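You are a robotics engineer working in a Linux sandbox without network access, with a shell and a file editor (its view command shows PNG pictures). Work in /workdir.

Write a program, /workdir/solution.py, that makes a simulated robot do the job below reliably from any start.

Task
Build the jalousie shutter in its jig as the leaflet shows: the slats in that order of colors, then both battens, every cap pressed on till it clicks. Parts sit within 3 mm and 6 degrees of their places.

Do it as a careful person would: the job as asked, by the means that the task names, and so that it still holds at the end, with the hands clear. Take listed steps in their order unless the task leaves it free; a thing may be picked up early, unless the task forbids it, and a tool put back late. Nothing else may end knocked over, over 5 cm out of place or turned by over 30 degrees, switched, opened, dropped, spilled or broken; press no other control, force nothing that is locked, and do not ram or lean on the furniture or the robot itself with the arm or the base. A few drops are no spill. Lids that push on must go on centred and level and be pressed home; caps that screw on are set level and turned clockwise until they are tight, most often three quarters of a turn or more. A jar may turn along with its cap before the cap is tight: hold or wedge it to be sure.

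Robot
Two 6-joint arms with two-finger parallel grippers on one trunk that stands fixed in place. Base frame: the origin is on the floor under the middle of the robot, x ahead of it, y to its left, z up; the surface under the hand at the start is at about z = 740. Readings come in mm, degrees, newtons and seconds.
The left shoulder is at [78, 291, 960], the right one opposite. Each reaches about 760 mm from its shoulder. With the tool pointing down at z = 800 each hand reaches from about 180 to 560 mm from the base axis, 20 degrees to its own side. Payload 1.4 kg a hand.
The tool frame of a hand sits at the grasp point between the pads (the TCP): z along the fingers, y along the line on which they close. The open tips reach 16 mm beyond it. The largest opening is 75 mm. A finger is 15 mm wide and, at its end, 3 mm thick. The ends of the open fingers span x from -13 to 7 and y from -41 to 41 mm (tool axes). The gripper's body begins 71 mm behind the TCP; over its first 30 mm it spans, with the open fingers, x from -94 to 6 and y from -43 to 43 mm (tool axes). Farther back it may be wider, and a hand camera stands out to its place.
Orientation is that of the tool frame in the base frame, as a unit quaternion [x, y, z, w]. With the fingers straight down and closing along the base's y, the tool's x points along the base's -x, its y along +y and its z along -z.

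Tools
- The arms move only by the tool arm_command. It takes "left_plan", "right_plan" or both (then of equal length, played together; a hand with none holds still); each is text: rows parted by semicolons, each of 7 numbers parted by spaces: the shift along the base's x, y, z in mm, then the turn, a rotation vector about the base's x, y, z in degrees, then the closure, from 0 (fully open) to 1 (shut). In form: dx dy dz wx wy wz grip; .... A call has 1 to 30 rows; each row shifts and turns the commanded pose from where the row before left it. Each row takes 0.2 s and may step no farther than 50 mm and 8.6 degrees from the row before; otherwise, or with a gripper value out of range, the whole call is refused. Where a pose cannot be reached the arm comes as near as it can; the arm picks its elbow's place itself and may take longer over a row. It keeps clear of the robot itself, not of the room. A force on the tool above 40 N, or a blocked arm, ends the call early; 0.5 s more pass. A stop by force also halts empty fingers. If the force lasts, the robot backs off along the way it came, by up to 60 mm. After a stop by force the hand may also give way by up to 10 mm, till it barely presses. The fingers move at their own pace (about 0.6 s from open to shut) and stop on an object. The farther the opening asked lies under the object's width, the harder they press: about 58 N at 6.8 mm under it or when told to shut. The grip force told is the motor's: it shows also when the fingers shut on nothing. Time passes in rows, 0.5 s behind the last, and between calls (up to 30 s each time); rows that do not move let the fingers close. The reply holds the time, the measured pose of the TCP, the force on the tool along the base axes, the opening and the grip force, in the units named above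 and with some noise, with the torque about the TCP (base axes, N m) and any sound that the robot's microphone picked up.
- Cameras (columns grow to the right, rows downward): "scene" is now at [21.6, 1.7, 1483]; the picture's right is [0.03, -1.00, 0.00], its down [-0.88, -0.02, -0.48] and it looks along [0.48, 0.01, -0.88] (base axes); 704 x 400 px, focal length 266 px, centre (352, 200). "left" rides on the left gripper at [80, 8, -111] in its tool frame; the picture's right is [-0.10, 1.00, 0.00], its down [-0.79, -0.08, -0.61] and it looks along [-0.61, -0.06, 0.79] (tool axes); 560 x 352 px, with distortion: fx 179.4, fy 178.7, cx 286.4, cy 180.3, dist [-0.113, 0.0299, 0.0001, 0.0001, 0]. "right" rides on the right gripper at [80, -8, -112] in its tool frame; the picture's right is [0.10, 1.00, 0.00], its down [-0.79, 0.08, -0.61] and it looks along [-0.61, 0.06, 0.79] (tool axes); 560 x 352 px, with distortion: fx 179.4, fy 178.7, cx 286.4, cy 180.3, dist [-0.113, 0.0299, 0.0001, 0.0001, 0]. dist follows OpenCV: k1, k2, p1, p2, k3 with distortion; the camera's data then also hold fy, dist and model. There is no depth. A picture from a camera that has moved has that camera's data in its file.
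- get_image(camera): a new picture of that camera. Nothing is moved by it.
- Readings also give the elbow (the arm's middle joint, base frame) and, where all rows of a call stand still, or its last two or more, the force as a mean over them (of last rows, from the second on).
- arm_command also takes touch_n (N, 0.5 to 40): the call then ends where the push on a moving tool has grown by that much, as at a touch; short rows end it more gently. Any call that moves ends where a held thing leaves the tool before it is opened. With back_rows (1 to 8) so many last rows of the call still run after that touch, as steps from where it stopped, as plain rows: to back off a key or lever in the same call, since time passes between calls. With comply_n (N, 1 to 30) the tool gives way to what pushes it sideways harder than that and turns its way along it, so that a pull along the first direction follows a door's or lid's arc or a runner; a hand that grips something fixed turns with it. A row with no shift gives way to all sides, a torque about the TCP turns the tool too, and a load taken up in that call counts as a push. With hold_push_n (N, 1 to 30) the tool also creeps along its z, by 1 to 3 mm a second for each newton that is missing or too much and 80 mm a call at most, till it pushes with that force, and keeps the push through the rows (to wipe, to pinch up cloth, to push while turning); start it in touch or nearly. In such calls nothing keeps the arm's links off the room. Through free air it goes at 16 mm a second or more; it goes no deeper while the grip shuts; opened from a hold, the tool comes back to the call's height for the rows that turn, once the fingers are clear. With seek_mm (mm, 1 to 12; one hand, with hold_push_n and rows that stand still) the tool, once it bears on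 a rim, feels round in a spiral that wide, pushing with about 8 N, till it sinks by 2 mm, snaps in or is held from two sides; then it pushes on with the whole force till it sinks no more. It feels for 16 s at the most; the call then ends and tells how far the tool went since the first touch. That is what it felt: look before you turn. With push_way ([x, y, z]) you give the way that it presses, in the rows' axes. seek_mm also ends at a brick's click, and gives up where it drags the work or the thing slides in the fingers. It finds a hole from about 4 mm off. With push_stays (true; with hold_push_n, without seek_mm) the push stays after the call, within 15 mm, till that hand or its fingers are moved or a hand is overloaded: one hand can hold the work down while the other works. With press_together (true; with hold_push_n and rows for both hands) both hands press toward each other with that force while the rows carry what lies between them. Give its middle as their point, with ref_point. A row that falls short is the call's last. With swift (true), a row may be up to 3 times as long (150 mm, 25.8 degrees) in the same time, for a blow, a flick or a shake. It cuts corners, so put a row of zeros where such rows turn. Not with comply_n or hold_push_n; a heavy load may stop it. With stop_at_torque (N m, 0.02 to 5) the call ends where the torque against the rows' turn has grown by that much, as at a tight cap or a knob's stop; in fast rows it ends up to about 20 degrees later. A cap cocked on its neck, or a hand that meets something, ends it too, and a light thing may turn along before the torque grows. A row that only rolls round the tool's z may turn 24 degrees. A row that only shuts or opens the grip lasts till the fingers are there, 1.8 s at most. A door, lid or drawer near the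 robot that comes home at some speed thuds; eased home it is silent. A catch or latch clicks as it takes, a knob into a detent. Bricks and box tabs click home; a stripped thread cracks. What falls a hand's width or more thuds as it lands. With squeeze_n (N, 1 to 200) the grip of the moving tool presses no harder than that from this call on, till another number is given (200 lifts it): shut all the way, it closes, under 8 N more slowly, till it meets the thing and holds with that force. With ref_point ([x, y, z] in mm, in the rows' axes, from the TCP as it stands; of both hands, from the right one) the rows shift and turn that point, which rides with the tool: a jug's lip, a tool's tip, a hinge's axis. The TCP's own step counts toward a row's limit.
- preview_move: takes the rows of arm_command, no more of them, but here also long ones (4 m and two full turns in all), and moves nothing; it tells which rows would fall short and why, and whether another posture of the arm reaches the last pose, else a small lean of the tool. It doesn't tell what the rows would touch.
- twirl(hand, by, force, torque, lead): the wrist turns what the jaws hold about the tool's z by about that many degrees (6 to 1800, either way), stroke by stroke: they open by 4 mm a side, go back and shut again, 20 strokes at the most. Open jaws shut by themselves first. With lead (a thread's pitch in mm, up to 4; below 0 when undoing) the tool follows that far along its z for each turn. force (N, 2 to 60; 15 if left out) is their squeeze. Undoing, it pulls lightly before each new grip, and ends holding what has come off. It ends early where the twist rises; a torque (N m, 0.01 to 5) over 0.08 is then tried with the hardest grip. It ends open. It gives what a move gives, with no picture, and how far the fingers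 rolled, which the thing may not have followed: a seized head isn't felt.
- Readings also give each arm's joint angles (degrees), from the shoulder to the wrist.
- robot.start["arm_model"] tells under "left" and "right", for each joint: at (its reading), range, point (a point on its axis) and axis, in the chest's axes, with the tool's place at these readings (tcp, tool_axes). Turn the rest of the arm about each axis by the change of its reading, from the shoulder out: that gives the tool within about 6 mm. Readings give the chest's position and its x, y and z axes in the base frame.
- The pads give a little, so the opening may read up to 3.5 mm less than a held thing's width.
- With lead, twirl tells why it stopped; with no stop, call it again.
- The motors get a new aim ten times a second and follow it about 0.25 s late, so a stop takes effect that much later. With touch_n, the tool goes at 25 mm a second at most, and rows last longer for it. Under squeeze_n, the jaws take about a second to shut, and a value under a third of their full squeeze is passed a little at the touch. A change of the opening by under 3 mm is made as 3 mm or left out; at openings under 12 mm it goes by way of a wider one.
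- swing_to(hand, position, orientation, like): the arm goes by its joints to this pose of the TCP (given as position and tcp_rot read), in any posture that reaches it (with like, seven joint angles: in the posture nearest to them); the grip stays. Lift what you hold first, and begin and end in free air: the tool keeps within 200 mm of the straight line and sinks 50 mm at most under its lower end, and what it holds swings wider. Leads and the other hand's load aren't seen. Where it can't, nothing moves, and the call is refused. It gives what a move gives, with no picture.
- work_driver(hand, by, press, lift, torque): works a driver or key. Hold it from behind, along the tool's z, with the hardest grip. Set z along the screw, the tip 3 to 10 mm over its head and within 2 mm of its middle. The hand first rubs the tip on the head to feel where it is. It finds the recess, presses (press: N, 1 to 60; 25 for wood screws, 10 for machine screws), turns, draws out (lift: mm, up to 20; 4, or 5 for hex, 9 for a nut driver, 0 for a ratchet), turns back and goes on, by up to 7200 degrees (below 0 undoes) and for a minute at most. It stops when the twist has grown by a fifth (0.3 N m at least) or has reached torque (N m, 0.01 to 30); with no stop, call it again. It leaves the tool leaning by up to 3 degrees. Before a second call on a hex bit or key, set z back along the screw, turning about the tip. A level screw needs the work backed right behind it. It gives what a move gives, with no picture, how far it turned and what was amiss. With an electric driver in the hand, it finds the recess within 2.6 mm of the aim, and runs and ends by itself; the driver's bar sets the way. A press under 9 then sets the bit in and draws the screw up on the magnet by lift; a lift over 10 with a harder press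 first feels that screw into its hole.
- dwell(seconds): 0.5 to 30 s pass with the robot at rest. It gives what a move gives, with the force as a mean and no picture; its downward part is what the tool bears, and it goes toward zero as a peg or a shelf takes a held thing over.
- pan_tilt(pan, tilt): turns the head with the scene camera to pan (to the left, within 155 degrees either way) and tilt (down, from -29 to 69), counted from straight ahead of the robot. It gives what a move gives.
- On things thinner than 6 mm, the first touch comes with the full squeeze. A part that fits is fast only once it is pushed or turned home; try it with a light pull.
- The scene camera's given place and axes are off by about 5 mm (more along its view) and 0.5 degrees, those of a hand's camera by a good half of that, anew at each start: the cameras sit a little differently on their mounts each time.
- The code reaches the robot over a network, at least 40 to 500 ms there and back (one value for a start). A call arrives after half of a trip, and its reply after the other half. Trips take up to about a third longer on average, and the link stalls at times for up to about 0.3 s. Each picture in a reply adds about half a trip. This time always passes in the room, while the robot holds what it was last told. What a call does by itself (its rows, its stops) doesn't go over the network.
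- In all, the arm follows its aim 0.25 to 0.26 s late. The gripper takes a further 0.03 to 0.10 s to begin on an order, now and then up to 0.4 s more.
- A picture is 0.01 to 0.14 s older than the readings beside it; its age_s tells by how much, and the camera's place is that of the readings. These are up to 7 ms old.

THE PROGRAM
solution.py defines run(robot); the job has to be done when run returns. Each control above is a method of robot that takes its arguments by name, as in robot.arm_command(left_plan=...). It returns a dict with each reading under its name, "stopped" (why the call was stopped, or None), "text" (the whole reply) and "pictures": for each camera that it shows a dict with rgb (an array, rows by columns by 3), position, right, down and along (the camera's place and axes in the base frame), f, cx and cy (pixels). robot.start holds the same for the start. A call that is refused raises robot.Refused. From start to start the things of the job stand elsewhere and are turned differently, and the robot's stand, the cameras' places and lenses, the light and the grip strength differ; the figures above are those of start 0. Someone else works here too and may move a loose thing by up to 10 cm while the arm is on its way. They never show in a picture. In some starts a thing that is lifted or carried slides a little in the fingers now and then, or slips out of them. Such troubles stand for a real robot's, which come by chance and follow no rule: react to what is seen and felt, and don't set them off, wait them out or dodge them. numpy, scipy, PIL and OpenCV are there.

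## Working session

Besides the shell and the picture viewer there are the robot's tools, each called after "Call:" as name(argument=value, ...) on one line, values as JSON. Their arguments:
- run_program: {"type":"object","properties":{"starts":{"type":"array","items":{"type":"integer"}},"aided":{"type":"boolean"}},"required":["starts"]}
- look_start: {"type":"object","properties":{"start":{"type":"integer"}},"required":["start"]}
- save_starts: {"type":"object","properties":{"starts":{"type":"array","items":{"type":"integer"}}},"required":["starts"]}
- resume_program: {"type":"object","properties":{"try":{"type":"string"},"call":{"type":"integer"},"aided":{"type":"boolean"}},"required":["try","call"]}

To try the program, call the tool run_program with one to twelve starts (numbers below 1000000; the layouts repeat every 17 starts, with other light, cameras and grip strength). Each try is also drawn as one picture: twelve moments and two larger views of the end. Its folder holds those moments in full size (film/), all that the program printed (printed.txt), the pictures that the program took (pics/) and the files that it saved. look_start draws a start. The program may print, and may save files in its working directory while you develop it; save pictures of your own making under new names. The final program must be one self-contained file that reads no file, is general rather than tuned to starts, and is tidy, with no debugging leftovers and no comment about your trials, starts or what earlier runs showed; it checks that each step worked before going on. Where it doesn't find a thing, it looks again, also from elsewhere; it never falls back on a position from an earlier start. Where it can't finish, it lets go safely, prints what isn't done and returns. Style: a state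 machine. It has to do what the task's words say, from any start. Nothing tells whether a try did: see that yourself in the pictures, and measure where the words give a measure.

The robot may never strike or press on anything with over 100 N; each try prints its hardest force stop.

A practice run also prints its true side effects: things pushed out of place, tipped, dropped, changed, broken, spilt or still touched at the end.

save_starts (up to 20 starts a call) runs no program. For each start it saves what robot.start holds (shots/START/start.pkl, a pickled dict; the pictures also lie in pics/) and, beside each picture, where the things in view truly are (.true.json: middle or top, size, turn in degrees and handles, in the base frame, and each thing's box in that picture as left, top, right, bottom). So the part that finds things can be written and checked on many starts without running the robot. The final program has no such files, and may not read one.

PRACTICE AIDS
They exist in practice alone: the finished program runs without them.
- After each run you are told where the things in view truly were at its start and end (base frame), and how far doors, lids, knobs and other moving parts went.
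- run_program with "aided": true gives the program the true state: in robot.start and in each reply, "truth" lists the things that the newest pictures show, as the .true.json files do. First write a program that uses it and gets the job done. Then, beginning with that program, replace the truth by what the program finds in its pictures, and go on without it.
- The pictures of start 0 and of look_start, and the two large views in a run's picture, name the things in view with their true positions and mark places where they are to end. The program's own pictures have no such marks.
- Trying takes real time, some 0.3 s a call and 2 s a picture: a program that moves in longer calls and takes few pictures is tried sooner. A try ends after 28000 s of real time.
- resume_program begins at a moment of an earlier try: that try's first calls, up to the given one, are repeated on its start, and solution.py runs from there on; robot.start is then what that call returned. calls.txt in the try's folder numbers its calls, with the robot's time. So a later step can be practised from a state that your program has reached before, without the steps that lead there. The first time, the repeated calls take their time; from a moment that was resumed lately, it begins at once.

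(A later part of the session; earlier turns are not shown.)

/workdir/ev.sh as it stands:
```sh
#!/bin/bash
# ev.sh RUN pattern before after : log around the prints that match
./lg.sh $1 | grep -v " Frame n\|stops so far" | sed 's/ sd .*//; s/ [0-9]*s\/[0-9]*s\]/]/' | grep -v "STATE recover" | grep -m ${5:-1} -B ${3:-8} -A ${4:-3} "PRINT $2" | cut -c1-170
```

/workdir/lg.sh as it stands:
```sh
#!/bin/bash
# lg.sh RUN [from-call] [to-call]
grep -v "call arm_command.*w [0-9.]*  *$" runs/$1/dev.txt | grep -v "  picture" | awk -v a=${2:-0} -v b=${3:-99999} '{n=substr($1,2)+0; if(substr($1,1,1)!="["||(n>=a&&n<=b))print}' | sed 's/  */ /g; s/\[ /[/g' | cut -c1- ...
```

```bash
cd /workdir && sed -n 420,780p src/f_job.py
```

```text
        crew, part = self.crew, self.part
        if crew.in_sight(part, view):
            fit = crew.spot(part, view, *sizes)
            if not fit:
                crew.bench.mirages.append(part.place())
                raise Trouble('the part is not where it was seen')
            if fit.support < 0.1 and not isinstance(part, Cap) and norm(part.place() - self.doubted) > 12:
                self.doubted = part.place()
                raise Trouble('the ends of the part are not seen where they should be')

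    def pick(self):
        crew, arm, part = self.crew, self.arm, self.part
        crew.park(crew.other(arm))
        arm.opening, crew.link.clicked = FULL_OPENING, False
        self.tries = self.entries = self.drift = self.rakes = self.regrips = 0
        crew.go_to(arm, shift(z=STAND_OFF + 10) @ self.best_turn())
        view = crew.look(arm)
        self.find(view, 3.0, 8.0)
        for thing in crew.bench.loose:
            if thing is not part and not isinstance(thing, Slat) and norm(thing.place() - part.place()) < 220:
                crew.spot(thing, view, 2.5)
        tool = self.best_turn()
        arm.opening = min(self.grip.widths[0] + GAPE, FULL_OPENING)
        crew.go_to(arm, shift(z=STAND_OFF - 10) @ tool)
        arm.settle(shift(z=18.0) @ tool, UPRIGHT, 3.0)
        self.find(crew.look(arm), 1.5, 5.0)
        crew.close_on(arm, part, self.grip, UPRIGHT)
        crew.bench.loose.remove(part)
        arm.line(shift(z=STAND_OFF) @ arm.tool(), 6)
        arm.haven = None
        return self.carry

    def best_turn(self):
        """Takes the part as turned by the symmetry that suits the chosen grip best, and gives the tool's pose."""
        costs = self.crew.planner.picking(self.arm, self.part, self.grip)[0]
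        if not np.isfinite(costs.min()):
            raise Trouble('the part cannot be gripped as planned')
        self.part.pose = self.part.pose @ SYMMETRIES[type(self.part)][costs.argmin()]
        return self.part.pose @ self.grip.poses[0]

    def held(self):
        return Grips(self.arm.grip, self.arm.width, 0.0)

    def carry(self):
        """Decides how the held part goes on."""
        arm, planner = self.arm, self.crew.planner
        if self.berth is not self.todo[0]:
            return self.set_down
        self.stranded = [cap for cap in self.stranded if self.rakes < 4 and planner.fetching(cap) > HARD_TO_GET]
        for cap in self.stranded:
            strokes = list(planner.raking(arm, cap, self.part, self.held(), 1))
            if strokes:
                self.stroke = (cap, *min(strokes, key=lambda stroke: stroke[0])[2:])
                return self.rake
        self.stranded = []
        direct, weary = planner.placing(arm, self.berth, self.held()).min(), self.tries >= 3
        if self.berth.kind is Cap:
            return self.present if np.isfinite(direct) and not weary else self.relay
        if arm.unseen >= 3:
            return self.put_aside
        self.swap = None if direct < 5 and not weary else planner.hand_over(arm, self.berth, 1)
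        if np.isfinite(direct) and (self.swap is None or (direct < self.swap[0] + 1 and not weary)):
            return self.present
        if self.swap is None or self.swap[0] > LAST_RESORT:
            self.swap = planner.hand_over(arm, self.berth, 2) or self.swap
        if self.swap is None:
            remedy = self.put_aside if self.setbacks % 3 == 2 else self.carry
            return self.setback('the part cannot be passed on', remedy)
        return self.hand_over

    def rake(self):
        """Draws a cap nearer with the side of the held batten."""
        crew, arm, (cap, end, stroke) = self.crew, self.arm, self.stroke
        start, drawn = shift(*-stroke) @ end, shift(*stroke - RUN_UP * unit(stroke))
        self.rakes += 1
        crew.go_to(arm, shift(z=STAND_OFF) @ start @ arm.grip)
        crew.refine(arm, arm, 2.0)
        arm.settle(start @ arm.grip, UPRIGHT, 4.0)
        arm.haven = None
        arm.line(end @ arm.grip, 4)
        arm.line(shift(*-12 * unit(stroke)) @ end @ arm.grip, 4)
        arm.line(shift(z=STAND_OFF) @ arm.tool(), 6)
        arm.haven, cap.pose = None, drawn @ cap.pose
        crew.park_both()
        crew.take_stock()
        self.stranded = self.stock('brass')
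        return self.carry

    def hand_over(self):
        crew, giver, taker, part = self.crew, self.arm, self.crew.other(self.arm), self.part
        (_, grip, meeting), known_grip = self.swap, giver.grip
        crew.park(taker)
        crew.go_to(giver, meeting @ giver.grip)
        crew.go(taker, crew.planner.lookouts(taker, part, giver.body(), giver.body()))
        crew.measure(giver, [taker], 3.0)
        if not crew.planner.can_meet(giver, grip, part.pose, 2):
            raise Trouble('the part does not sit in the hand as planned')
        crew.go_to(taker, part.pose @ grip.poses[0] @ shift(z=-STAND_OFF - 15))
        for back, size in ((STAND_OFF + 15, 3.0), (24, 1.5)):
            tool = part.pose @ grip.poses[0]
            taker.settle(tool @ shift(z=-back), tool[:3, Z], 3.0)
            if not crew.refine(giver, taker, size) and back > STAND_OFF:
                giver.grip = known_grip
                raise Trouble('the taking hand does not see the part where it should be')
            taker.opening = grip.widths[0] + GAPE
        crew.close_on(taker, part, grip, tool[:3, Z])
        self.arm, taker.haven, self.tries, self.entries = taker, None, 0, 0
        crew.let_go(giver, STAND_OFF + 15)
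        crew.park(giver)
        return self.carry

    def relay(self):
        """Chooses a spot on the table from which the held cap can be taken anew."""
        planner = self.crew.planner
        costs = {spot: cost + planner.placing(self.arm, spot, self.held()).min()
                 for spot, cost in planner.relays(self.berth)}
        if not np.isfinite(min(costs.values(), default=np.inf)):
            return self.put_aside
        self.berth = min(costs, key=costs.get)
        return self.set_down

    def set_down(self):
        crew, arm = self.crew, self.arm
        crew.park(crew.other(arm))
        costs = crew.planner.placing(arm, self.berth, self.held())[0, :, 0]
        if not np.isfinite(costs.min()):
            return self.put_aside
        crew.put_down(arm, self.berth.targets[costs.argmin()] @ arm.grip)
        return self.survey

    def put_aside(self):
        """Puts a part down wherever it can be, to take it anew."""
        self.crew.park(self.crew.other(self.arm))
        self.crew.put_down(self.arm, self.crew.planner.resting(self.arm))
        return self.survey

    def present(self):
        """Holds the part before its berth, and brings the other hand's camera to watch."""
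        crew, arm, berth, watcher = self.crew, self.arm, self.berth, self.crew.other(self.arm)
        self.tries += 1
        self.target = berth.targets[crew.planner.placing(arm, berth, self.held())[0].min(1).argmin()]
        lengths = berth.entry + 3, berth.entry + 25, self.release()
        poses = np.array([berth.short_of(self.target, length) for length in lengths])
        crew.park(watcher)
        crew.go_to(arm, poses[1] @ arm.grip)
        crew.go(watcher, crew.planner.watching(arm, poses))
        crew.measure(arm, [watcher, arm], 2.5)
        self.release()
        return self.align

    def release(self):
        """How far from home the part is best let go, as it now sits in the hand."""
        costs = self.crew.planner.placing(self.arm, self.berth, self.held())[0]
        costs = costs[gap(self.berth.targets, self.target)[1].argmin()]
        if not np.isfinite(costs.min()):
            raise Trouble('the hand has no room with the part as it sits')
        return self.berth.releases[costs.argmin()]

    def align(self):
        """Lines the part up just before its berth; after a blocked entry it aims a little to one side."""
        crew, arm, berth = self.crew, self.arm, self.berth
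        radius = (0.45 if berth.kind is Cap else 0.8) * np.sqrt(self.entries)
        aside = berth.home[:3, :3] @ turn(Z, 137.5 * self.entries)[:3, Y] * radius - 0.7 * self.drift
        poised = shift(*aside) @ berth.short_of(self.target, berth.entry + 3)
        arm.settle(poised @ arm.grip, berth.way, 0.9)
        for _ in range(3):
            crew.measure(arm, [crew.other(arm), arm], 1.0)
            self.release()
            miss = berth.aside(self.part.pose, poised)
            if miss > 0.7 or abs(berth.behind(self.part.pose, poised)) > 2.5:
                arm.settle(poised @ arm.grip, berth.way, 0.5)
            if miss < 1.2:
                break
        self.entries += 1
        self.aimed = shift(*aside) @ self.target
        return self.press if berth.kind is Cap else self.insert

    def insert(self):
        crew, arm, berth = self.crew, self.arm, self.berth
        for length in berth.stops:
            arm.line(berth.short_of(self.aimed, length) @ arm.grip, 1.5)
            if arm.lag(berth.way) > 6.5:
                raise Trouble(f'{berth.name} does not go in')
        if not self.has_entered():
            self.swing_in()
            if not self.has_entered():
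                raise Trouble(f'{berth.name} has not gone in at both ends')
        arm.line(berth.short_of(self.target, self.release()) @ arm.grip, 3)
        crew.let_go(arm)
        return self.check

    def has_entered(self):
        self.crew.measure(self.arm, [self.crew.other(self.arm), self.arm], 1.5)
        return self.berth.behind(self.part.pose, self.target) < 0.82 * self.berth.entry

    def swing_in(self):
        """Swings the part to and fro about its deeper end, so that the other end finds its way in."""
        ends = carry(self.part.pose, grid((-0.72, 0.72), (0,), (0,)) * self.part.SOLID.extent)
        pivot = shift(*ends[(ends @ self.berth.way).argmax()])
        tool = inverse(pivot) @ self.berth.short_of(self.target, self.berth.stops[-1]) @ self.arm.grip
        for angle in (2.0, -2.0, 0.0):
            self.arm.line(moved(pivot, np.r_[0, 0, 0, angle * self.berth.way]) @ tool, 1.0)

    def press(self):
        """Lowers the cap over its pin. If it catches there it is aimed anew, and at last nudged."""
        crew, arm, berth = self.crew, self.arm, self.berth
        arm.line(berth.short_of(self.aimed, 3.0) @ arm.grip, 1.0)
        if arm.lag(berth.way) > 1.8 and self.entries % 4:
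            self.drift = (self.part.place() - self.aimed[:3, 3]) * (1, 1, 0)
            return self.align
        arm.line(self.aimed @ arm.grip, 1.0)
        if arm.lag(berth.way) > 4.2:
            crew.bear_down(arm, berth.way, PRESSES[:1])
            if not crew.link.clicked and not self.is_on_pin():
                return self.tug
        return self.snap

    def is_on_pin(self):
        """Tells whether the hand has come down over the pin, and the cap is not seen to have stayed behind."""
        berth, cap = self.berth, self.part
        if max(berth.behind(cap.pose, self.target), berth.aside(cap.pose, self.target)) > 4.2:
            return False
        with contextlib.suppress(Trouble):
            return self.has_entered()
        return True

    def snap(self):
        """Presses the cap till it clicks."""
        crew, arm, berth = self.crew, self.arm, self.berth
        crew.bear_down(arm, berth.way, PRESSES)
        if not crew.link.clicked or berth.behind(self.part.pose, self.target) > 6:
            crew.link.clicked = False
            return self.regrip if self.regrips < 2 and self.is_on_pin() else self.tug
        self.accept()
        crew.let_go(arm)
        return self.survey

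    def regrip(self):
        """Takes the cap anew on its pin, a little higher up, since the fingertips may have met the batten first."""
        crew, arm, berth, cap = self.crew, self.arm, self.berth, self.part
        print(f'regrip: {berth.name} has not clicked')
        self.regrips += 1
        grip = Grips(shift(z=2.0) @ arm.grip, arm.width, 0.0)
        arm.part, cap.pose = None, berth.short_of(self.target, 2.0)
        arm.set_jaws(arm.width + LET_GO)
        crew.close_on(arm, cap, grip, berth.way)
        arm.line(self.target @ arm.grip, 1.0)
        return self.snap

    def tug(self):
        """Tries the cap with a light pull; one that jams on its pin would lift the frame, so it has to stay on."""
        arm, berth = self.arm, self.berth
        arm.line(berth.short_of(self.aimed, 13.0) @ arm.grip, 2)
        if arm.lag(-berth.way) < 6:
            raise Trouble(f'{berth.name} has not gone onto its pin')
        arm.line(self.aimed @ arm.grip, 2)
        if self.regrips < 2:
            return self.regrip
        self.crew.let_go(arm)
        return self.inspect

    def accept(self):
        """Counts the part as fitted."""
        self.part.pose, self.target, self.setbacks, self.rounds = self.berth.home, None, 0, 0
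        self.crew.bench.add_fitted(self.part)
        self.todo.pop(0)

    def find_in_berth(self, views):
        """Finds the part on its way into its berth; tells whether it is there."""
        part, berth, fits = self.part, self.berth, []
        pairs = [(view, part) for view in views]
        for share in (0.0, 0.15, 0.4, 0.7):
            part.pose = berth.short_of(self.target, share * berth.entry)
            covariance = spread(part, (1, 1, 2.5, 1, 1.5, 1), part.pose)
            fits.append(best_fit(part, pairs, self.crew.things(), covariance, 0.75, 4))
            if fits[-1].share > 0.75:
                break
        fit = max(fits, key=lambda fit: fit.count * fit.share)
        part.pose = fit.pose
        return fit.count > 12 and fit.share > 0.45 and berth.aside(part.pose, self.target) < 5

    def is_home(self):
        if self.berth.kind is Cap:
            return self.crew.link.clicked
        return self.berth.behind(self.part.pose, self.target) < 2.5

    def check(self):
        if not (self.find_in_berth([self.crew.look(arm) for arm in self.crew.arms]) and self.is_home()):
            return self.inspect
        self.accept()
        return self.survey

    def inspect(self):
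        """Looks at the berth again, from each side, with the hands out of the way."""
        self.crew.park_both()
        self.part.pose = self.target
        views = self.crew.look_around(self.part, self.crew.arms)
        self.crew.park_both()
        if not self.find_in_berth(views):
            self.target = None
            raise Trouble(f'{self.berth.name} is not in its place')
        if not self.is_home():
            return self.setback(f'{self.berth.name} is not home', self.push_home)
        self.accept()
        return self.survey

    def push_home(self):
        """Pushes, with shut fingers, the end of the part that is farthest from home."""
        crew, berth, part = self.crew, self.berth, self.part
        ends = grid((0.0,) if berth.kind is Cap else (-0.5, 0.0, 0.5), (0,), (1,)) * berth.kind.SOLID.extent
        ends = carry(inverse(self.target) @ berth.home, ends)
        points, homes = carry(part.pose, ends), carry(self.target, ends)
        lags = (homes - points) @ berth.way
        end = lags.argmax() if np.ptp(lags) > 1.5 else len(ends) // 2
        self.arm, tool = crew.planner.poking(part, homes[end], berth.way, lags[end] + 20)
        self.arm.opening = 0.0
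        crew.go_to(self.arm, berth.short_of(tool, lags[end] + 20))
        crew.look(self.arm)
        self.arm.settle(berth.short_of(tool, lags[end] + 4), berth.way)
        self.arm.line(tool, 1.5)
        crew.bear_down(self.arm, berth.way, PRESSES if berth.kind is Cap else PRESSES[:1])
        self.arm.line(self.arm.haven, 5)
        return self.inspect

    def recover(self):
        crew = self.crew
        for arm in sorted(crew.arms, key=Arm.holds):
            crew.draw_back(arm)
        if crew.bench is None:
            return self.find_bench
        self.replan()
        if self.todo is None:
            return self.calibrate
        if self.arm and self.arm.part:
            return self.carry
        return self.survey if self.target is None else self.inspect

    def give_up(self):
        crew = self.crew
        for arm in crew.arms * 2:
            with contextlib.suppress(Trouble, ValueError):
                crew.draw_back(arm)
                if arm.part:
                    crew.put_down(arm, crew.planner.resting(arm))
                if crew.planner:
                    crew.park(arm)
        print('not done:', ', '.join(berth.name for berth in self.todo) if self.todo else 'the shutter')

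    @staticmethod
    def finish():
        print('the shutter is built')


def run(robot):
    Job(robot).run()
```

```bash
cd /workdir && cat src/z_dev.py | head -170; ls runs/033_start213/ck | tr '\n' ' ' | tail -c 600; echo; ./lg.sh 033_start213 595 625
```

```text
# ================================================================ DEV ONLY
import pickle, time, os, sys, traceback
np.set_printoptions(suppress=True, linewidth=220, precision=2)
DEV = dict(calls=0, log=None, n=0, job=None, t0=time.time(), truth={}, t=0.0)
def dlog(*a):
    if DEV['log'] is None: DEV['log'] = open('dev.txt', 'w')
    print('[%d %.0fs/%.0fs]' % (DEV['calls'], DEV['t'], time.time() - DEV['t0']), *a, file=DEV['log'], flush=True)
def _overlay(view, edge_list, text, k=2):
    im = cv2.resize(np.clip(view.rgb, 0, 255).astype(np.uint8)[..., ::-1], None, fx=k, fy=k, interpolation=cv2.INTER_CUBIC)
    im = np.ascontiguousarray(im)
    for e in edge_list:
        for p, o, t in zip(e.pixels, e.offsets / e.tolerances * .7, e.trust):
            c = tuple(int(round(v * 16)) for v in (p + .5) * k - .5)
            cv2.circle(im, c, 20, (0, 255, 0) if t > 0.25 and abs(o) < 0.8 else (255, 0, 255), -1, cv2.LINE_AA, 4)
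    if im.shape[1] != 704 * k: im = np.ascontiguousarray(im[::-1, ::-1])
    cv2.putText(im, text, (4, 18), 0, .6, (0, 255, 255), 1)
    return im
_best_fit = best_fit
def best_fit(mover, pairs, things, covariance, enough, tries):
    start = mover.pose
    fit = _best_fit(mover, pairs, things, covariance, enough, tries)
    DEV['n'] += 1
    kind = type(pairs[0][1]).__name__
    d = difference(start, fit.pose)
    each = [(int(((np.abs(e.offsets) < 1.15 * e.tolerances) & (e.trust > .25)).sum()), len(e.points)) for e in fit.edges if len(e.points)]
    text = 'f%03d %s n=%d share=%.2f merit=%.2f' % (DEV['n'], kind, fit.count, fit.share, fit.merit)
    dlog('   ', text, each, 'moved', d, 'sd', np.sqrt(np.diag(fit.covariance)))
    os.makedirs('ov', exist_ok=True)
    saved = [(v, v.rgb, v.hue, v.saturation, v.shades) for v in dict.fromkeys(v for v, _ in pairs)]
    for v, *_ in saved: v.rgb, v.hue, v.saturation, v.shades = None, None, None, {}
    with open('ov/f%03d.pkl' % DEV['n'], 'wb') as f: _Pickler(f).dump((mover, start, pairs, things, covariance, DEV.get('last_truth')))
    for v, *rest in saved: v.rgb, v.hue, v.saturation, v.shades = rest
    views = list(dict.fromkeys(v for v, _ in pairs))
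    cv2.imwrite('ov/f%03d.jpg' % DEV['n'], np.vstack([_overlay(v, [e for e in fit.edges if e.view is v], text) for v in views]), [1, 88])
    return fit
_call, _picture = Link.call, Link.picture
def _note_truth(r):
    for t in r.get('truth') or []:
        DEV['truth'].setdefault(t['name'], {})[tuple(t['centre'])] = (DEV['calls'], t)
def call(self, control, **kw):
    DEV['calls'] += 1
    try: r = _call(self, control, **kw)
    except Trouble as e:
        dlog('REFUSED', control, kw, e); raise
    DEV['t'] = r['t']
    known = ('t:', 'left_', 'right_', 'chest', 'head', 'left joints', 'right joints')
    extra = [l for l in r['text'].split('\n') if not l.startswith(known)]
    if any('leant' in l for l in extra): print(DEV['job'].state.__name__, 'LEANT')
    side = 'left' if 'left_plan' in kw or kw.get('hand') == 'left' else 'right'
    rows = kw.get(side + '_plan', '').count(';') + 1
    dlog('      call', control, side, rows, {k: v for k, v in kw.items() if 'plan' not in k and k not in ('position', 'orientation', 'hand')} or '', 'F', r[side + '_force'], 'w', r[side + '_grip_width'], r['stopped'] or '', extra or '')
    return r
def picture(self, camera):
    DEV['calls'] += 1
    r = self.ask('get_image', camera=camera)
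    DEV['last_truth'] = r.get('truth')
    dlog('      picture', camera)
    DEV.setdefault('pics', {})[r['pictures'][camera]['rgb'][::16, ::16].tobytes()] = (DEV['calls'], camera)
    return r['pictures'][camera]
Link.call, Link.picture = call, picture
_view_init = View.__init__
def view_init(self, lens, pose, parts, rgb=None):
    _view_init(self, lens, pose, parts, rgb)
    if rgb is not None: self.source = DEV.get('pics', {}).get(rgb[::16, ::16].tobytes())
View.__init__ = view_init
_send = Arm.send
def send(self, orders, **k):
    before = self.joints
    r = _send(self, orders, **k)
    with open('moves.pkl', 'ab') as f:
        pickle.dump(dict(call=DEV['calls'], name=self.name, state=DEV['job'].state.__name__, orders=solve_joints(self.side, np.array(orders))[0], before=before, joints=self.joints, sense=self.sense, held=self.part is not None, read=self.reading('joint angles'), force=self.reading('force')), f)
    return r
Arm.send = send
_settle = Arm.settle
def settle(self, pose, *a, **k):
    r = _settle(self, pose, *a, **k)
    dlog('    settled', self.name, difference(pose, self.tool()), 'q', self.joints.round())
    return r
Arm.settle = settle
_line = Arm.line
def line(self, pose, *a, **k):
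    r = _line(self, pose, *a, **k)
    dlog('    line end', self.name, difference(pose, self.tool()))
    return r
Arm.line = line
_locate = Crew.locate
def locate(self, part, views, *a):
    r = _locate(self, part, views, *a)
    job = DEV['job']
    rel = part.place() - self.bench.frame.place()
    msg = ''
    T = DEV.get('last_truth') or []
    F = DEV.setdefault('F', None)
    for t in T:
        if t['name'] == 'shutter frame' and F is None: F = DEV['F'] = np.r_[t['centre'][:2], TABLE]
    key = {Slat: 'slat', Batten: 'batten', Cap: 'cap'}[type(part)]
    c = [np.array(t['centre']) - F for t in T if t['name'].endswith(key)] if F is not None else []
    if c:
        rel = carry(inverse(self.bench.frame.pose), part.place()[None])[0]
        msg = 'truth err %s' % (rel - min(c, key=lambda p: norm(p - rel))).round(1)
    if job.target is not None and job.state.__name__ in ('present', 'insert', 'check', 'press', 'align', 'push_home'):
        msg += ' in berth axes %s' % difference(np.eye(4), inverse(job.berth.home) @ part.pose @ inverse(job.target) @ job.berth.home)
    dlog('    locate', bool(r), rel.round(1), msg)
    return r
Crew.locate = locate
_find_attitude = find_attitude
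def find_attitude(cap, views, things):
    DEV['n'] += 1
    saved = [(v, v.rgb, v.hue, v.saturation, v.shades) for v in views]
    for v, *_ in saved: v.rgb, v.hue, v.saturation, v.shades = None, None, None, {}
    with open('ov/f%03d.pkl' % DEV['n'], 'wb') as f: _Pickler(f).dump((cap, cap.pose, [(v, cap) for v in views], things, None, DEV.get('last_truth')))
    for v, *rest in saved: v.rgb, v.hue, v.saturation, v.shades = rest
    _find_attitude(cap, views, things)
    cv2.imwrite('ov/f%03d.jpg' % DEV['n'], np.vstack([_overlay(v, [Edges(v, cap, things).search(1.5)], '') for v in views]), [1, 88])
    dlog('    f%03d attitude' % DEV['n'], cap.pose[:3, Z], [t['centre'] for t in DEV.get('last_truth') or [] if t['name'].endswith('cap') and norm(t['centre'] - cap.place()) < 30])
class _Pickler(pickle.Pickler):
    def persistent_id(self, obj):
        if obj is DEV['robot']: return ('robot',)
        if isinstance(obj, type) and globals().get(obj.__name__) is obj and obj.__module__ == Job.__module__: return ('class', obj.__name__)
class _Unpickler(pickle.Unpickler):
    def persistent_load(self, key):
        return DEV['robot'] if key[0] == 'robot' else globals()[key[1]]
_step = Job.step
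def step(self):
    name = self.state.__name__
    os.makedirs('ck', exist_ok=True)
    try:
        with open('ck/%d.pkl' % DEV['calls'], 'wb') as f: _Pickler(f).dump((self, DEV['n'], DEV.get('F')))
    except Exception as e: dlog('no checkpoint', e)
    dlog('STATE', name, getattr(self.berth, 'name', ''), getattr(self.arm, 'name', ''))
    if STOP and eval(STOP): self.state = None; return
    state = self.state
    def guarded():
        try: return state()
        except (ValueError, cv2.error): dlog(traceback.format_exc()); raise
    guarded.__name__ = name; self.state = guarded
    _step(self)
    if name in ('check', 'inspect'): dlog('   verdict', self.state.__name__)
    if name in ('choose', 'examine') and self.state in (self.pick, self.examine):
        P = self.grip.poses[0]
        dlog('   chose', self.arm.name, self.part.place().round(), 'pad', carry(P, PAD[None])[0].round(), 'z', P[:3, 2], 'cost', self.grip.costs)
    if name in ('survey', 'find_bench', 'rake', 'search') and self.crew.bench:
        dlog('   stock', ' '.join('%s%s' % (p.colour[:2], carry(inverse(self.crew.bench.frame.pose), p.place()[None])[0].round().astype(int).tolist()) for p in self.crew.bench.loose))
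    if name == 'calibrate':
        for arm in self.crew.arms: dlog('   calibration', arm.name, 'mount', difference(MOUNTS[arm.side], arm.calibration.mount), '\n', arm.calibration.state)
Job.step = step
_print = print
def print(*a, **k):
    if 'file' in k: return _print(*a, **k)
    seen = DEV.setdefault('said', {}); seen[a] = seen.get(a, 0) + 1
    if (seen[a] < 3 and 'leaflet shows' not in str(a[0])): _print(*a, **k)
    if 'file' not in k: dlog('PRINT', *a)
def run(robot):
    DEV['robot'] = robot
    if RESUME:
        with open(RESUME, 'rb') as f: job, DEV['n'], DEV['F'] = _Unpickler(f).load()
        DEV['calls'] = int(os.path.basename(RESUME)[:-4])
        if PATCH: exec(PATCH)
    else: job = Job(robot)
    DEV['job'] = job
    try: job.run()
    except Exception:
        dlog(traceback.format_exc()); _print(traceback.format_exc()[-700:])
    _print('real %.0f s, robot %.0f s, calls %d' % (time.time() - DEV['t0'], DEV['t'], DEV['calls']))
593.pkl 596.pkl 597.pkl 6.pkl 603.pkl 604.pkl 607.pkl 613.pkl 614.pkl 619.pkl 633.pkl 634.pkl 639.pkl 646.pkl 647.pkl 654.pkl 655.pkl 661.pkl 663.pkl 667.pkl 675.pkl 679.pkl 698.pkl 706.pkl 707.pkl 712.pkl 713.pkl 72.pkl 720.pkl 721.pkl 731.pkl 733.pkl 737.pkl 745.pkl 749.pkl 763.pkl 764.pkl 77.pkl 770.pkl 777.pkl 778.pkl 785.pkl 786.pkl 797.pkl 799.pkl 803.pkl 805.pkl 807.pkl 811.pkl 823.pkl 828.pkl 83.pkl 831.pkl 836.pkl 845.pkl 849.pkl 863.pkl 864.pkl 869.pkl 876.pkl 877.pkl 882.pkl 889.pkl 890.pkl 90.pkl 900.pkl 902.pkl 908.pkl 916.pkl 92.pkl 921.pkl 928.pkl 929.pkl 935.pkl 942.pkl 96.pkl 
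[596 1848s/2874s] f384 Frame n=124 share=0.75 merit=0.55 [(36, 46), (17, 17), (36, 43), (35, 60)] moved [0.13 -0.07 -0.04 0.03 -0.01 -0. ] sd [0.19 0.31 0.22 0.06 0.06 0.07]
[596 1848s/2874s] f385 Pin n=13 share=0.87 merit=0.83 [(13, 15)] moved [-0. -0. -0. 0.03 0.21 -0. ] sd [0.01 0.01 0.01 0.4 0.22 0.01]
[596 1848s/2874s] f386 Pin n=16 share=0.94 merit=0.89 [(16, 17)] moved [0. -0. 0. 0.07 -0.16 -0. ] sd [0.01 0.01 0.01 0.18 0.32 0.01]
[596 1848s/2875s] f387 Cap n=32 share=0.89 merit=0.74 [(13, 18), (18, 18)] moved [-0.08 0.06 -0.03 -0.09 -0.06 -0.01] sd [0.49 0.52 0.36 0.71 1.04 1.2 ]
[596 1848s/2875s] locate True [-82. 109.4 73.8] in berth axes [-0.25 -1.12 10.75 -0.01 -0.26 -0.21]
[596 1848s/2875s] STATE press cap 4 right
[597 1854s/2883s] line end right [0.11 1.46 4.52 0.57 -0.07 0.26]
[597 1854s/2883s] STATE align cap 4 right
[599 1859s/2890s] settled right [0.46 -0.17 -0.26 -0.11 0.35 -0.1 ] q [34. 59. 64. 6. 67. -24.]
[601 1859s/2893s] f388 Frame n=127 share=0.77 merit=0.56 [(35, 46), (16, 17), (38, 43), (36, 60)] moved [0.3 -0.25 -0.06 0.03 -0.02 -0.02] sd [0.19 0.31 0.22 0.06 0.06 0.08]
[601 1859s/2893s] f389 Pin n=13 share=0.87 merit=0.83 [(11, 15)] moved [-0. -0. -0. 0.07 0.21 -0. ] sd [0.01 0.01 0.01 0.4 0.22 0.01]
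[601 1859s/2893s] f390 Pin n=16 share=0.94 merit=0.89 [(16, 17)] moved [0. -0. 0. 0.08 -0.15 -0. ] sd [0.01 0.01 0.01 0.19 0.32 0.01]
[601 1859s/2894s] f391 Cap n=31 share=0.84 merit=0.71 [(13, 19), (15, 18)] moved [0.09 -0.08 -0.08 -0.11 -0.13 -0.01] sd [0.46 0.53 0.36 0.7 1.04 1.2 ]
[601 1859s/2894s] locate True [-80.6 108.9 73.3] in berth axes [1.13 -1.62 10.26 -0.28 0.09 -0.11]
[603 1866s/2900s] settled right [0.28 0.07 -0.11 0.19 0.06 -0.15] q [34. 59. 65. 5. 67. -24.]
[603 1866s/2900s] STATE press cap 4 right
[604 1869s/2906s] line end right [-0.13 0.81 3.54 0.42 0.35 -0.09]
[604 1869s/2906s] STATE align cap 4 right
[605 1872s/2910s] settled right [-0.3 0.08 0.35 -0.1 -0.16 0.09] q [34. 58. 65. 5. 67. -24.]
[607 1872s/2913s] f392 Frame n=124 share=0.76 merit=0.55 [(36, 46), (17, 17), (35, 42), (36, 59)] moved [0.02 0.09 -0.03 0.02 -0.01 0.02] sd [0.2 0.31 0.23 0.06 0.06 0.08]
[607 1872s/2913s] f393 Pin n=14 share=0.93 merit=0.91 [(14, 15)] moved [-0. -0. -0. 0.05 0.26 -0. ] sd [0.01 0.01 0.01 0.4 0.22 0.01]
[607 1872s/2913s] f394 Pin n=17 share=1.00 merit=1.00 [(17, 17)] moved [0. -0. 0. 0.08 -0.17 -0. ] sd [0.01 0.01 0.01 0.17 0.31 0.01]
[607 1872s/2914s] f395 Cap n=32 share=0.84 merit=0.68 [(12, 20), (18, 18)] moved [-0.17 -0.14 0.1 -0.16 -0.14 -0.01] sd [0.49 0.56 0.35 0.7 1.04 1.2 ]
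[607 1872s/2914s] locate True [-82.7 110.7 73.6] in berth axes [-0.94 0.14 10.62 -0.29 -0.26 0.15]
[607 1872s/2914s] STATE press cap 4 right
[608 1877s/2922s] line end right [0.07 0.9 3.94 0.65 0.28 0. ]
[609 1879s/2927s] line end right [0.06 0.7 5.95 0.62 0.33 -0.05]
[613 1882s/2940s] f396 Frame n=87 share=0.70 merit=0.52 [(21, 26), (28, 42), (37, 57)] moved [0.2 -0.02 0.12 0.02 -0.04 -0. ] sd [0.22 0.35 0.2 0.06 0.06 0.08]
[613 1882s/2940s] f397 Pin n=0 share=0.00 merit=0.33 [] moved [0. 0. 0. 0. 0. 0.] sd [0.01 0.01 0.01 0.45 0.45 0.01]
[613 1882s/2940s] f398 Pin n=0 share=0.00 merit=0.33 [] moved [0. 0. 0. 0. 0. 0.] sd [0.01 0.01 0.01 0.45 0.45 0.01]
[613 1882s/2941s] f399 Cap n=17 share=0.49 merit=0.33 [(1, 17), (15, 18)] moved [0.24 0.77 0.54 0.08 0.2 0.01] sd [0.6 0.9 0.51 0.95 1.11 1.2 ]
[613 1882s/2942s] f400 Cap n=15 share=0.45 merit=0.32 [(2, 16), (13, 17)] moved [0.45 1.09 0.47 -0.03 0.44 0.01] sd [0.65 1.02 0.58 4.19 2.49 2. ]
[613 1882s/2942s] locate False [-81.7 111.4 65.3] in berth axes [0.03 0.85 2.34 0.92 0.31 0.14]
[613 1882s/2942s] PRINT press: the part is not seen in the hand
[613 1882s/2942s] STATE recover cap 4 right
[614 1889s/2961s] line end right [-2.43 -3.15 -2.94 -1.24 0.37 -0.6 ]
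[614 1889s/2961s] STATE carry cap 4 right
[614 1889s/2961s] STATE present cap 4 right
[618 1906s/2984s] f401 Frame n=1 share=0.01 merit=0.01 [(0, 1), (1, 15), (0, 47), (0, 38)] moved [0.3 0.8 -0. 0.01 -0. 0.14] sd [0.61 0.63 0.53 0.11 0.15 0.12]
[619 1906s/2987s] f402 Frame n=7 share=0.04 merit=0.03 [(2, 54), (4, 17), (0, 60), (1, 56)] moved [0.18 0.09 0.25 0.04 -0.05 -0. ] sd [0.39 0.5 0.38 0.09 0.11 0.11]
[619 1906s/2987s] f403 Pin n=0 share=0.00 merit=0.00 [(0, 15)] moved [0. 0. 0. 0. -0. 0.] sd [0.01 0.01 0.01 0.44 0.41 0.01]
[619 1906s/2987s] f404 Pin n=4 share=0.24 merit=0.16 [(3, 17)] moved [0. -0. 0. 0.05 -0.14 -0. ] sd [0.01 0.01 0.01 0.35 0.36 0.01]
[619 1906s/2988s] f405 Cap n=35 share=0.90 merit=0.65 [(19, 21), (16, 18)] moved [0.55 1.09 0.33 -0.6 0.32 0.01] sd [0.52 0.44 0.38 1.3 1.18 1.2 ]
[619 1906s/2988s] locate True [-81. 112.1 97. ] in berth axes [0.76 1.56 34.02 -0.57 0.51 0.23]
[619 1906s/2988s] STATE align cap 4 right
[624 1922s/3020s] settled right [2.85 1.53 4.05 0.61 -0.94 0.16] q [36. 55. 73. -5. 77. -14.]
[625 1922s/3022s] f406 Frame n=1 share=0.01 merit=0.01 [(1, 15), (0, 46), (0, 38)] moved [-0.03 -0.08 -0. -0. 0. -0.01] sd [0.62 0.52 0.57 0.12 0.16 0.1 ]
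```

```bash
cd /workdir && grep -n "missed\|not in sight" runs/033_start218/printed.txt; ./ev.sh 033_start218 "pick: the grip missed" 25 25
```

```text
3:pick: the grip missed the part and shut to 0 mm
4:search: a brass part is not in sight
5:search: a brass part is not in sight
[424] line end right [0.99 -0.38 1.69 -0.35 -0.34 -0.08]
[426] call arm_command right 3 F [-6.3, -2.1, 15.6] w 14.2 ['heard: snap']
[429] line end right [0.34 -0.52 2.79 0.08 -0.5 -0.01]
[429] STATE survey cap 1 right
[432] stock br[-43, -184, 7] br[-149, -366, 7] br[46, -183, 7]
[432] STATE choose cap 2 right
[432] chose left [500. -105. 747.] pad [0. 0. 2.] z [0.57 0. -0.82] cost [3.64]
[432] STATE examine cap 2 left
[437] f276 Cap n=24 share=0.92 merit=0.89 [(24, 26)] moved [1.85 -0.56 0.33 -0. -0. -0. ]
[437] locate True [-39.9 -184.6 7.3] 
[437] f277 attitude [0. 0. 1.] []
[437] f278 Cap n=24 share=0.92 merit=0.89 [(24, 26)] moved [0.54 -0.25 0.35 -0. -0. -0. ]
[437] locate True [-39.9 -184.6 7.3] 
[437] chose left [502. -105. 747.] pad [0. 0. 2.] z [0.57 0. -0.82] cost [3.64]
[437] STATE pick cap 2 left
[439] f280 Cap n=26 share=1.00 merit=1.00 [(26, 26)] moved [-0.57 0.34 -0.2 -0. -0. 0.01]
[439] locate True [-40.5 -184.2 7.1] 
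[439] f281 Cap n=0 share=0.00 merit=0.33 [] moved [0. 0. 0. 0. 0. 0.]
[439] locate False [-147. -367. 7.] 
[439] f282 Cap n=26 share=1.00 merit=1.00 [(26, 26)] moved [0.12 -1.32 -0. 0. -0. 0. ]
[439] locate True [47.2 -184. 7. ] 
[442] settled left [0.75 -0.3 -0.63 -0.18 0.02 0.2 ] q [47. 68. 47. 34. 112. 35.]
[443] f284 Cap n=26 share=1.00 merit=1.00 [(26, 26)] moved [0.16 -0. 0.05 -0.01 -0. 0. ]
[443] locate True [-40.3 -184.2 7.2] 
[448] settled left [2.26 -1.83 3.55 -0.45 -0.73 0.09] q [47. 69. 49. 31. 112. 35.]
[450] PRINT pick: the grip missed the part and shut to 0 mm
[451] line end left [-8.92 3.77 -5.11 0.8 2.23 -0.22]
[451] STATE survey cap 2 left
[454] stock br[-148, -367, 7] br[46, -183, 7]
[454] STATE choose cap 2 left
[454] chose left [395. -289. 747.] pad [0. 0. 2.] z [0.75 0. -0.66] cost [3.84]
[454] STATE examine cap 2 left
[459] f288 Cap n=26 share=1.00 merit=1.00 [(26, 26)] moved [0.69 0.13 -0.17 -0. 0. -0. ]
[459] locate True [-146. -368. 6.8] 
[459] f289 attitude [0. 0. 1.] []
[459] f290 Cap n=26 share=1.00 merit=1.00 [(26, 26)] moved [0.13 0.06 -0.17 -0. 0. -0. ]
[459] locate True [-146. -368.2 6.8] 
[459] chose left [396. -289. 747.] pad [0. 0. 2.] z [0.75 0. -0.66] cost [3.84]
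[459] STATE pick cap 2 left
[461] f291 Cap n=26 share=1.00 merit=1.00 [(26, 26)] moved [1.03 -0.75 0.2 0. -0.01 -0. ]
[461] locate True [-145. -369. 7.] 
[464] settled left [-0.82 2.78 -3.23 0.61 0.58 0.11] q [61. 73. 44. 10. 90. -1.]
[465] f292 Cap n=26 share=1.00 merit=1.00 [(26, 26)] moved [-0.2 -0.09 -0.13 -0.01 -0. -0. ]
[465] locate True [-145.2 -369. 6.8] 
[466] settled left [-0.77 0.72 -1.23 0.42 0.35 -0.09] q [61. 76. 44. 9. 90. -1.]
[468] line end left [-2.58 0.11 -0.24 0.18 0.23 -0.27]
[468] STATE carry cap 2 left
[468] STATE present cap 2 left
[473] f295 Pin n=17 share=1.00 merit=1.00 [(17, 17)] moved [0. 0. 0. 0.28 -0.14 0. ]
[473] f296 Pin n=16 share=0.94 merit=0.90 [(16, 17)] moved [0. 0. 0. 0.22 -0.11 0. ]
[473] f297 Cap n=20 share=0.69 merit=0.47 [(1, 11), (16, 18)] moved [0.71 -0.68 1.15 0.05 -0.22 0.01]
```

```bash
cd /workdir && ./lg.sh 033_start218 437 456 | cut -c1-260; cat pm.py; python3 pm.py 033_start218 437 455 3 1; cat runs/033_start218/printed.txt; ls runs/033_start218
```

```text
[437 1208s/2060s] f275 Frame n=165 share=0.71 merit=0.52 [(25, 25), (12, 15), (64, 93), (47, 100)] moved [-0.9 -0.66 0.27 0.03 -0.15 -0.12] sd [1.1 0.56 0.38 0.07 0.07 0.13]
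[437 1208s/2061s] f276 Cap n=24 share=0.92 merit=0.89 [(24, 26)] moved [1.85 -0.56 0.33 -0. -0. -0. ] sd [1.97 1.14 0.76 0.3 0.3 1.2 ]
[437 1208s/2061s] locate True [-39.9 -184.6 7.3] 
[437 1208s/2063s] f277 attitude [0. 0. 1.] []
[437 1208s/2063s] f278 Cap n=24 share=0.92 merit=0.89 [(24, 26)] moved [0.54 -0.25 0.35 -0. -0. -0. ] sd [1.23 0.78 0.61 0.3 0.3 0.6 ]
[437 1208s/2063s] locate True [-39.9 -184.6 7.3] 
[437 1208s/2063s] chose left [502. -105. 747.] pad [0. 0. 2.] z [0.57 0. -0.82] cost [3.64]
[437 1208s/2063s] STATE pick cap 2 left
[439 1215s/2070s] f279 Frame n=192 share=0.82 merit=0.67 [(44, 57), (7, 17), (76, 87), (67, 72)] moved [0.03 0.08 -0.44 0.04 0.01 0.05] sd [0.27 0.21 0.31 0.05 0.06 0.07]
[439 1215s/2070s] f280 Cap n=26 share=1.00 merit=1.00 [(26, 26)] moved [-0.57 0.34 -0.2 -0. -0. 0.01] sd [1.24 0.45 0.93 0.3 0.3 1.2 ]
[439 1215s/2070s] locate True [-40.5 -184.2 7.1] 
[439 1215s/2071s] f281 Cap n=0 share=0.00 merit=0.33 [] moved [0. 0. 0. 0. 0. 0.] sd [2.5 2.5 1. 0.3 0.3 1. ]
[439 1215s/2071s] locate False [-147. -367. 7.] 
[439 1215s/2071s] f282 Cap n=26 share=1.00 merit=1.00 [(26, 26)] moved [0.12 -1.32 -0. 0. -0. 0. ] sd [1.76 0.62 0.83 0.3 0.3 1. ]
[439 1215s/2071s] locate True [47.2 -184. 7. ] 
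[442 1223s/2077s] settled left [0.75 -0.3 -0.63 -0.18 0.02 0.2 ] q [47. 68. 47. 34. 112. 35.]
[443 1223s/2078s] f283 Frame n=143 share=0.75 merit=0.65 [(22, 26), (12, 17), (54, 76), (59, 72)] moved [0.17 0. -0.03 -0.02 -0.02 0.02] sd [0.33 0.23 0.2 0.05 0.05 0.08]
[443 1223s/2078s] f284 Cap n=26 share=1.00 merit=1.00 [(26, 26)] moved [0.16 -0. 0.05 -0.01 -0. 0. ] sd [1.15 0.42 0.71 0.3 0.3 0.6 ]
[443 1223s/2078s] locate True [-40.3 -184.2 7.2] 
[448 1234s/2109s] settled left [2.26 -1.83 3.55 -0.45 -0.73 0.09] q [47. 69. 49. 31. 112. 35.]
[450 1239s/2116s] PRINT pick: the grip missed the part and shut to 0 mm
[450 1239s/2116s] STATE recover cap 2 left
[451 1241s/2120s] line end left [-8.92 3.77 -5.11 0.8 2.23 -0.22]
[451 1241s/2120s] STATE survey cap 2 left
[454 1250s/2129s] f285 Frame n=360 share=0.98 merit=0.95 [(138, 138), (109, 114), (114, 116)] moved [5.36 -0.45 -2.66 -0.05 0.34 0.04] sd [1.99 3.03 2.43 0.18 0.18 0.13]
[454 1250s/2134s] stock br[-148, -367, 7] br[46, -183, 7]
[454 1250s/2134s] STATE choose cap 2 left
[454 1250s/2136s] chose left [395. -289. 747.] pad [0. 0. 2.] z [0.75 0. -0.66] cost [3.84]
[454 1250s/2136s] STATE examine cap 2 left
# pm.py RUN from to [cols scale] : montage of the pictures taken by calls from..to -> tmp/z.png
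import sys,glob,os
from PIL import Image, ImageDraw
def pics(run):
    calls=[l.split() for l in open(f'/workdir/runs/{run}/calls.txt')]
    calls=[(int(c[0]),c[1]) for c in calls if c[3]=='get_image']
    files=sorted(glob.glob(f'/workdir/runs/{run}/pics/*.png'),key=lambda f:int(os.path.basename(f).split('_')[0]))
    files=[f for f in files if not os.path.basename(f).startswith('000')]
    assert len(files)==len(calls),(len(files),len(calls))
    return [(c,t,f) for (c,t),f in zip(calls,files)]
if __name__=='__main__':
    run,a,b=sys.argv[1],int(sys.argv[2]),int(sys.argv[3]); cols=int(sys.argv[4]) if len(sys.argv)>4 else 3; k=float(sys.argv[5]) if len(sys.argv)>5 else .75
    ims=[]
    for c,t,f in pics(run):
        if a<=c<=b:
            im=Image.open(f).convert('RGB'); im=im.crop((72,20,632,372)) if 'scene' in f else im.rotate(180)
            im=im.resize((int(560*k),int(352*k)),Image.BICUBIC); ImageDraw.Draw(im).text((3,3),f'{c} {t}s '+f.split('_')[-1][:-4],fill=(255,255,0)); ims.append(im)
    w,h=ims[0].size; W=Image.new('RGB',(w*cols,h*((len(ims)+cols-1)//cols)))
    for i,im in enumerate(ims): W.paste(im,((i%cols)*w,(i//cols)*h))
    W.save('/workdir/tmp/z.png')
pick: the ends of the part are not seen where they should be
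pick: the ends of the part are not seen where they should be
pick: the grip missed the part and shut to 0 mm
search: a brass part is not in sight
search: a brass part is not in sight
the shutter is built
real 2880 s, robot 1896 s, calls 695
calls.txt
ck
dev.txt
film
film.png
moves.pkl
ov
pics
printed.txt
solution.py
```

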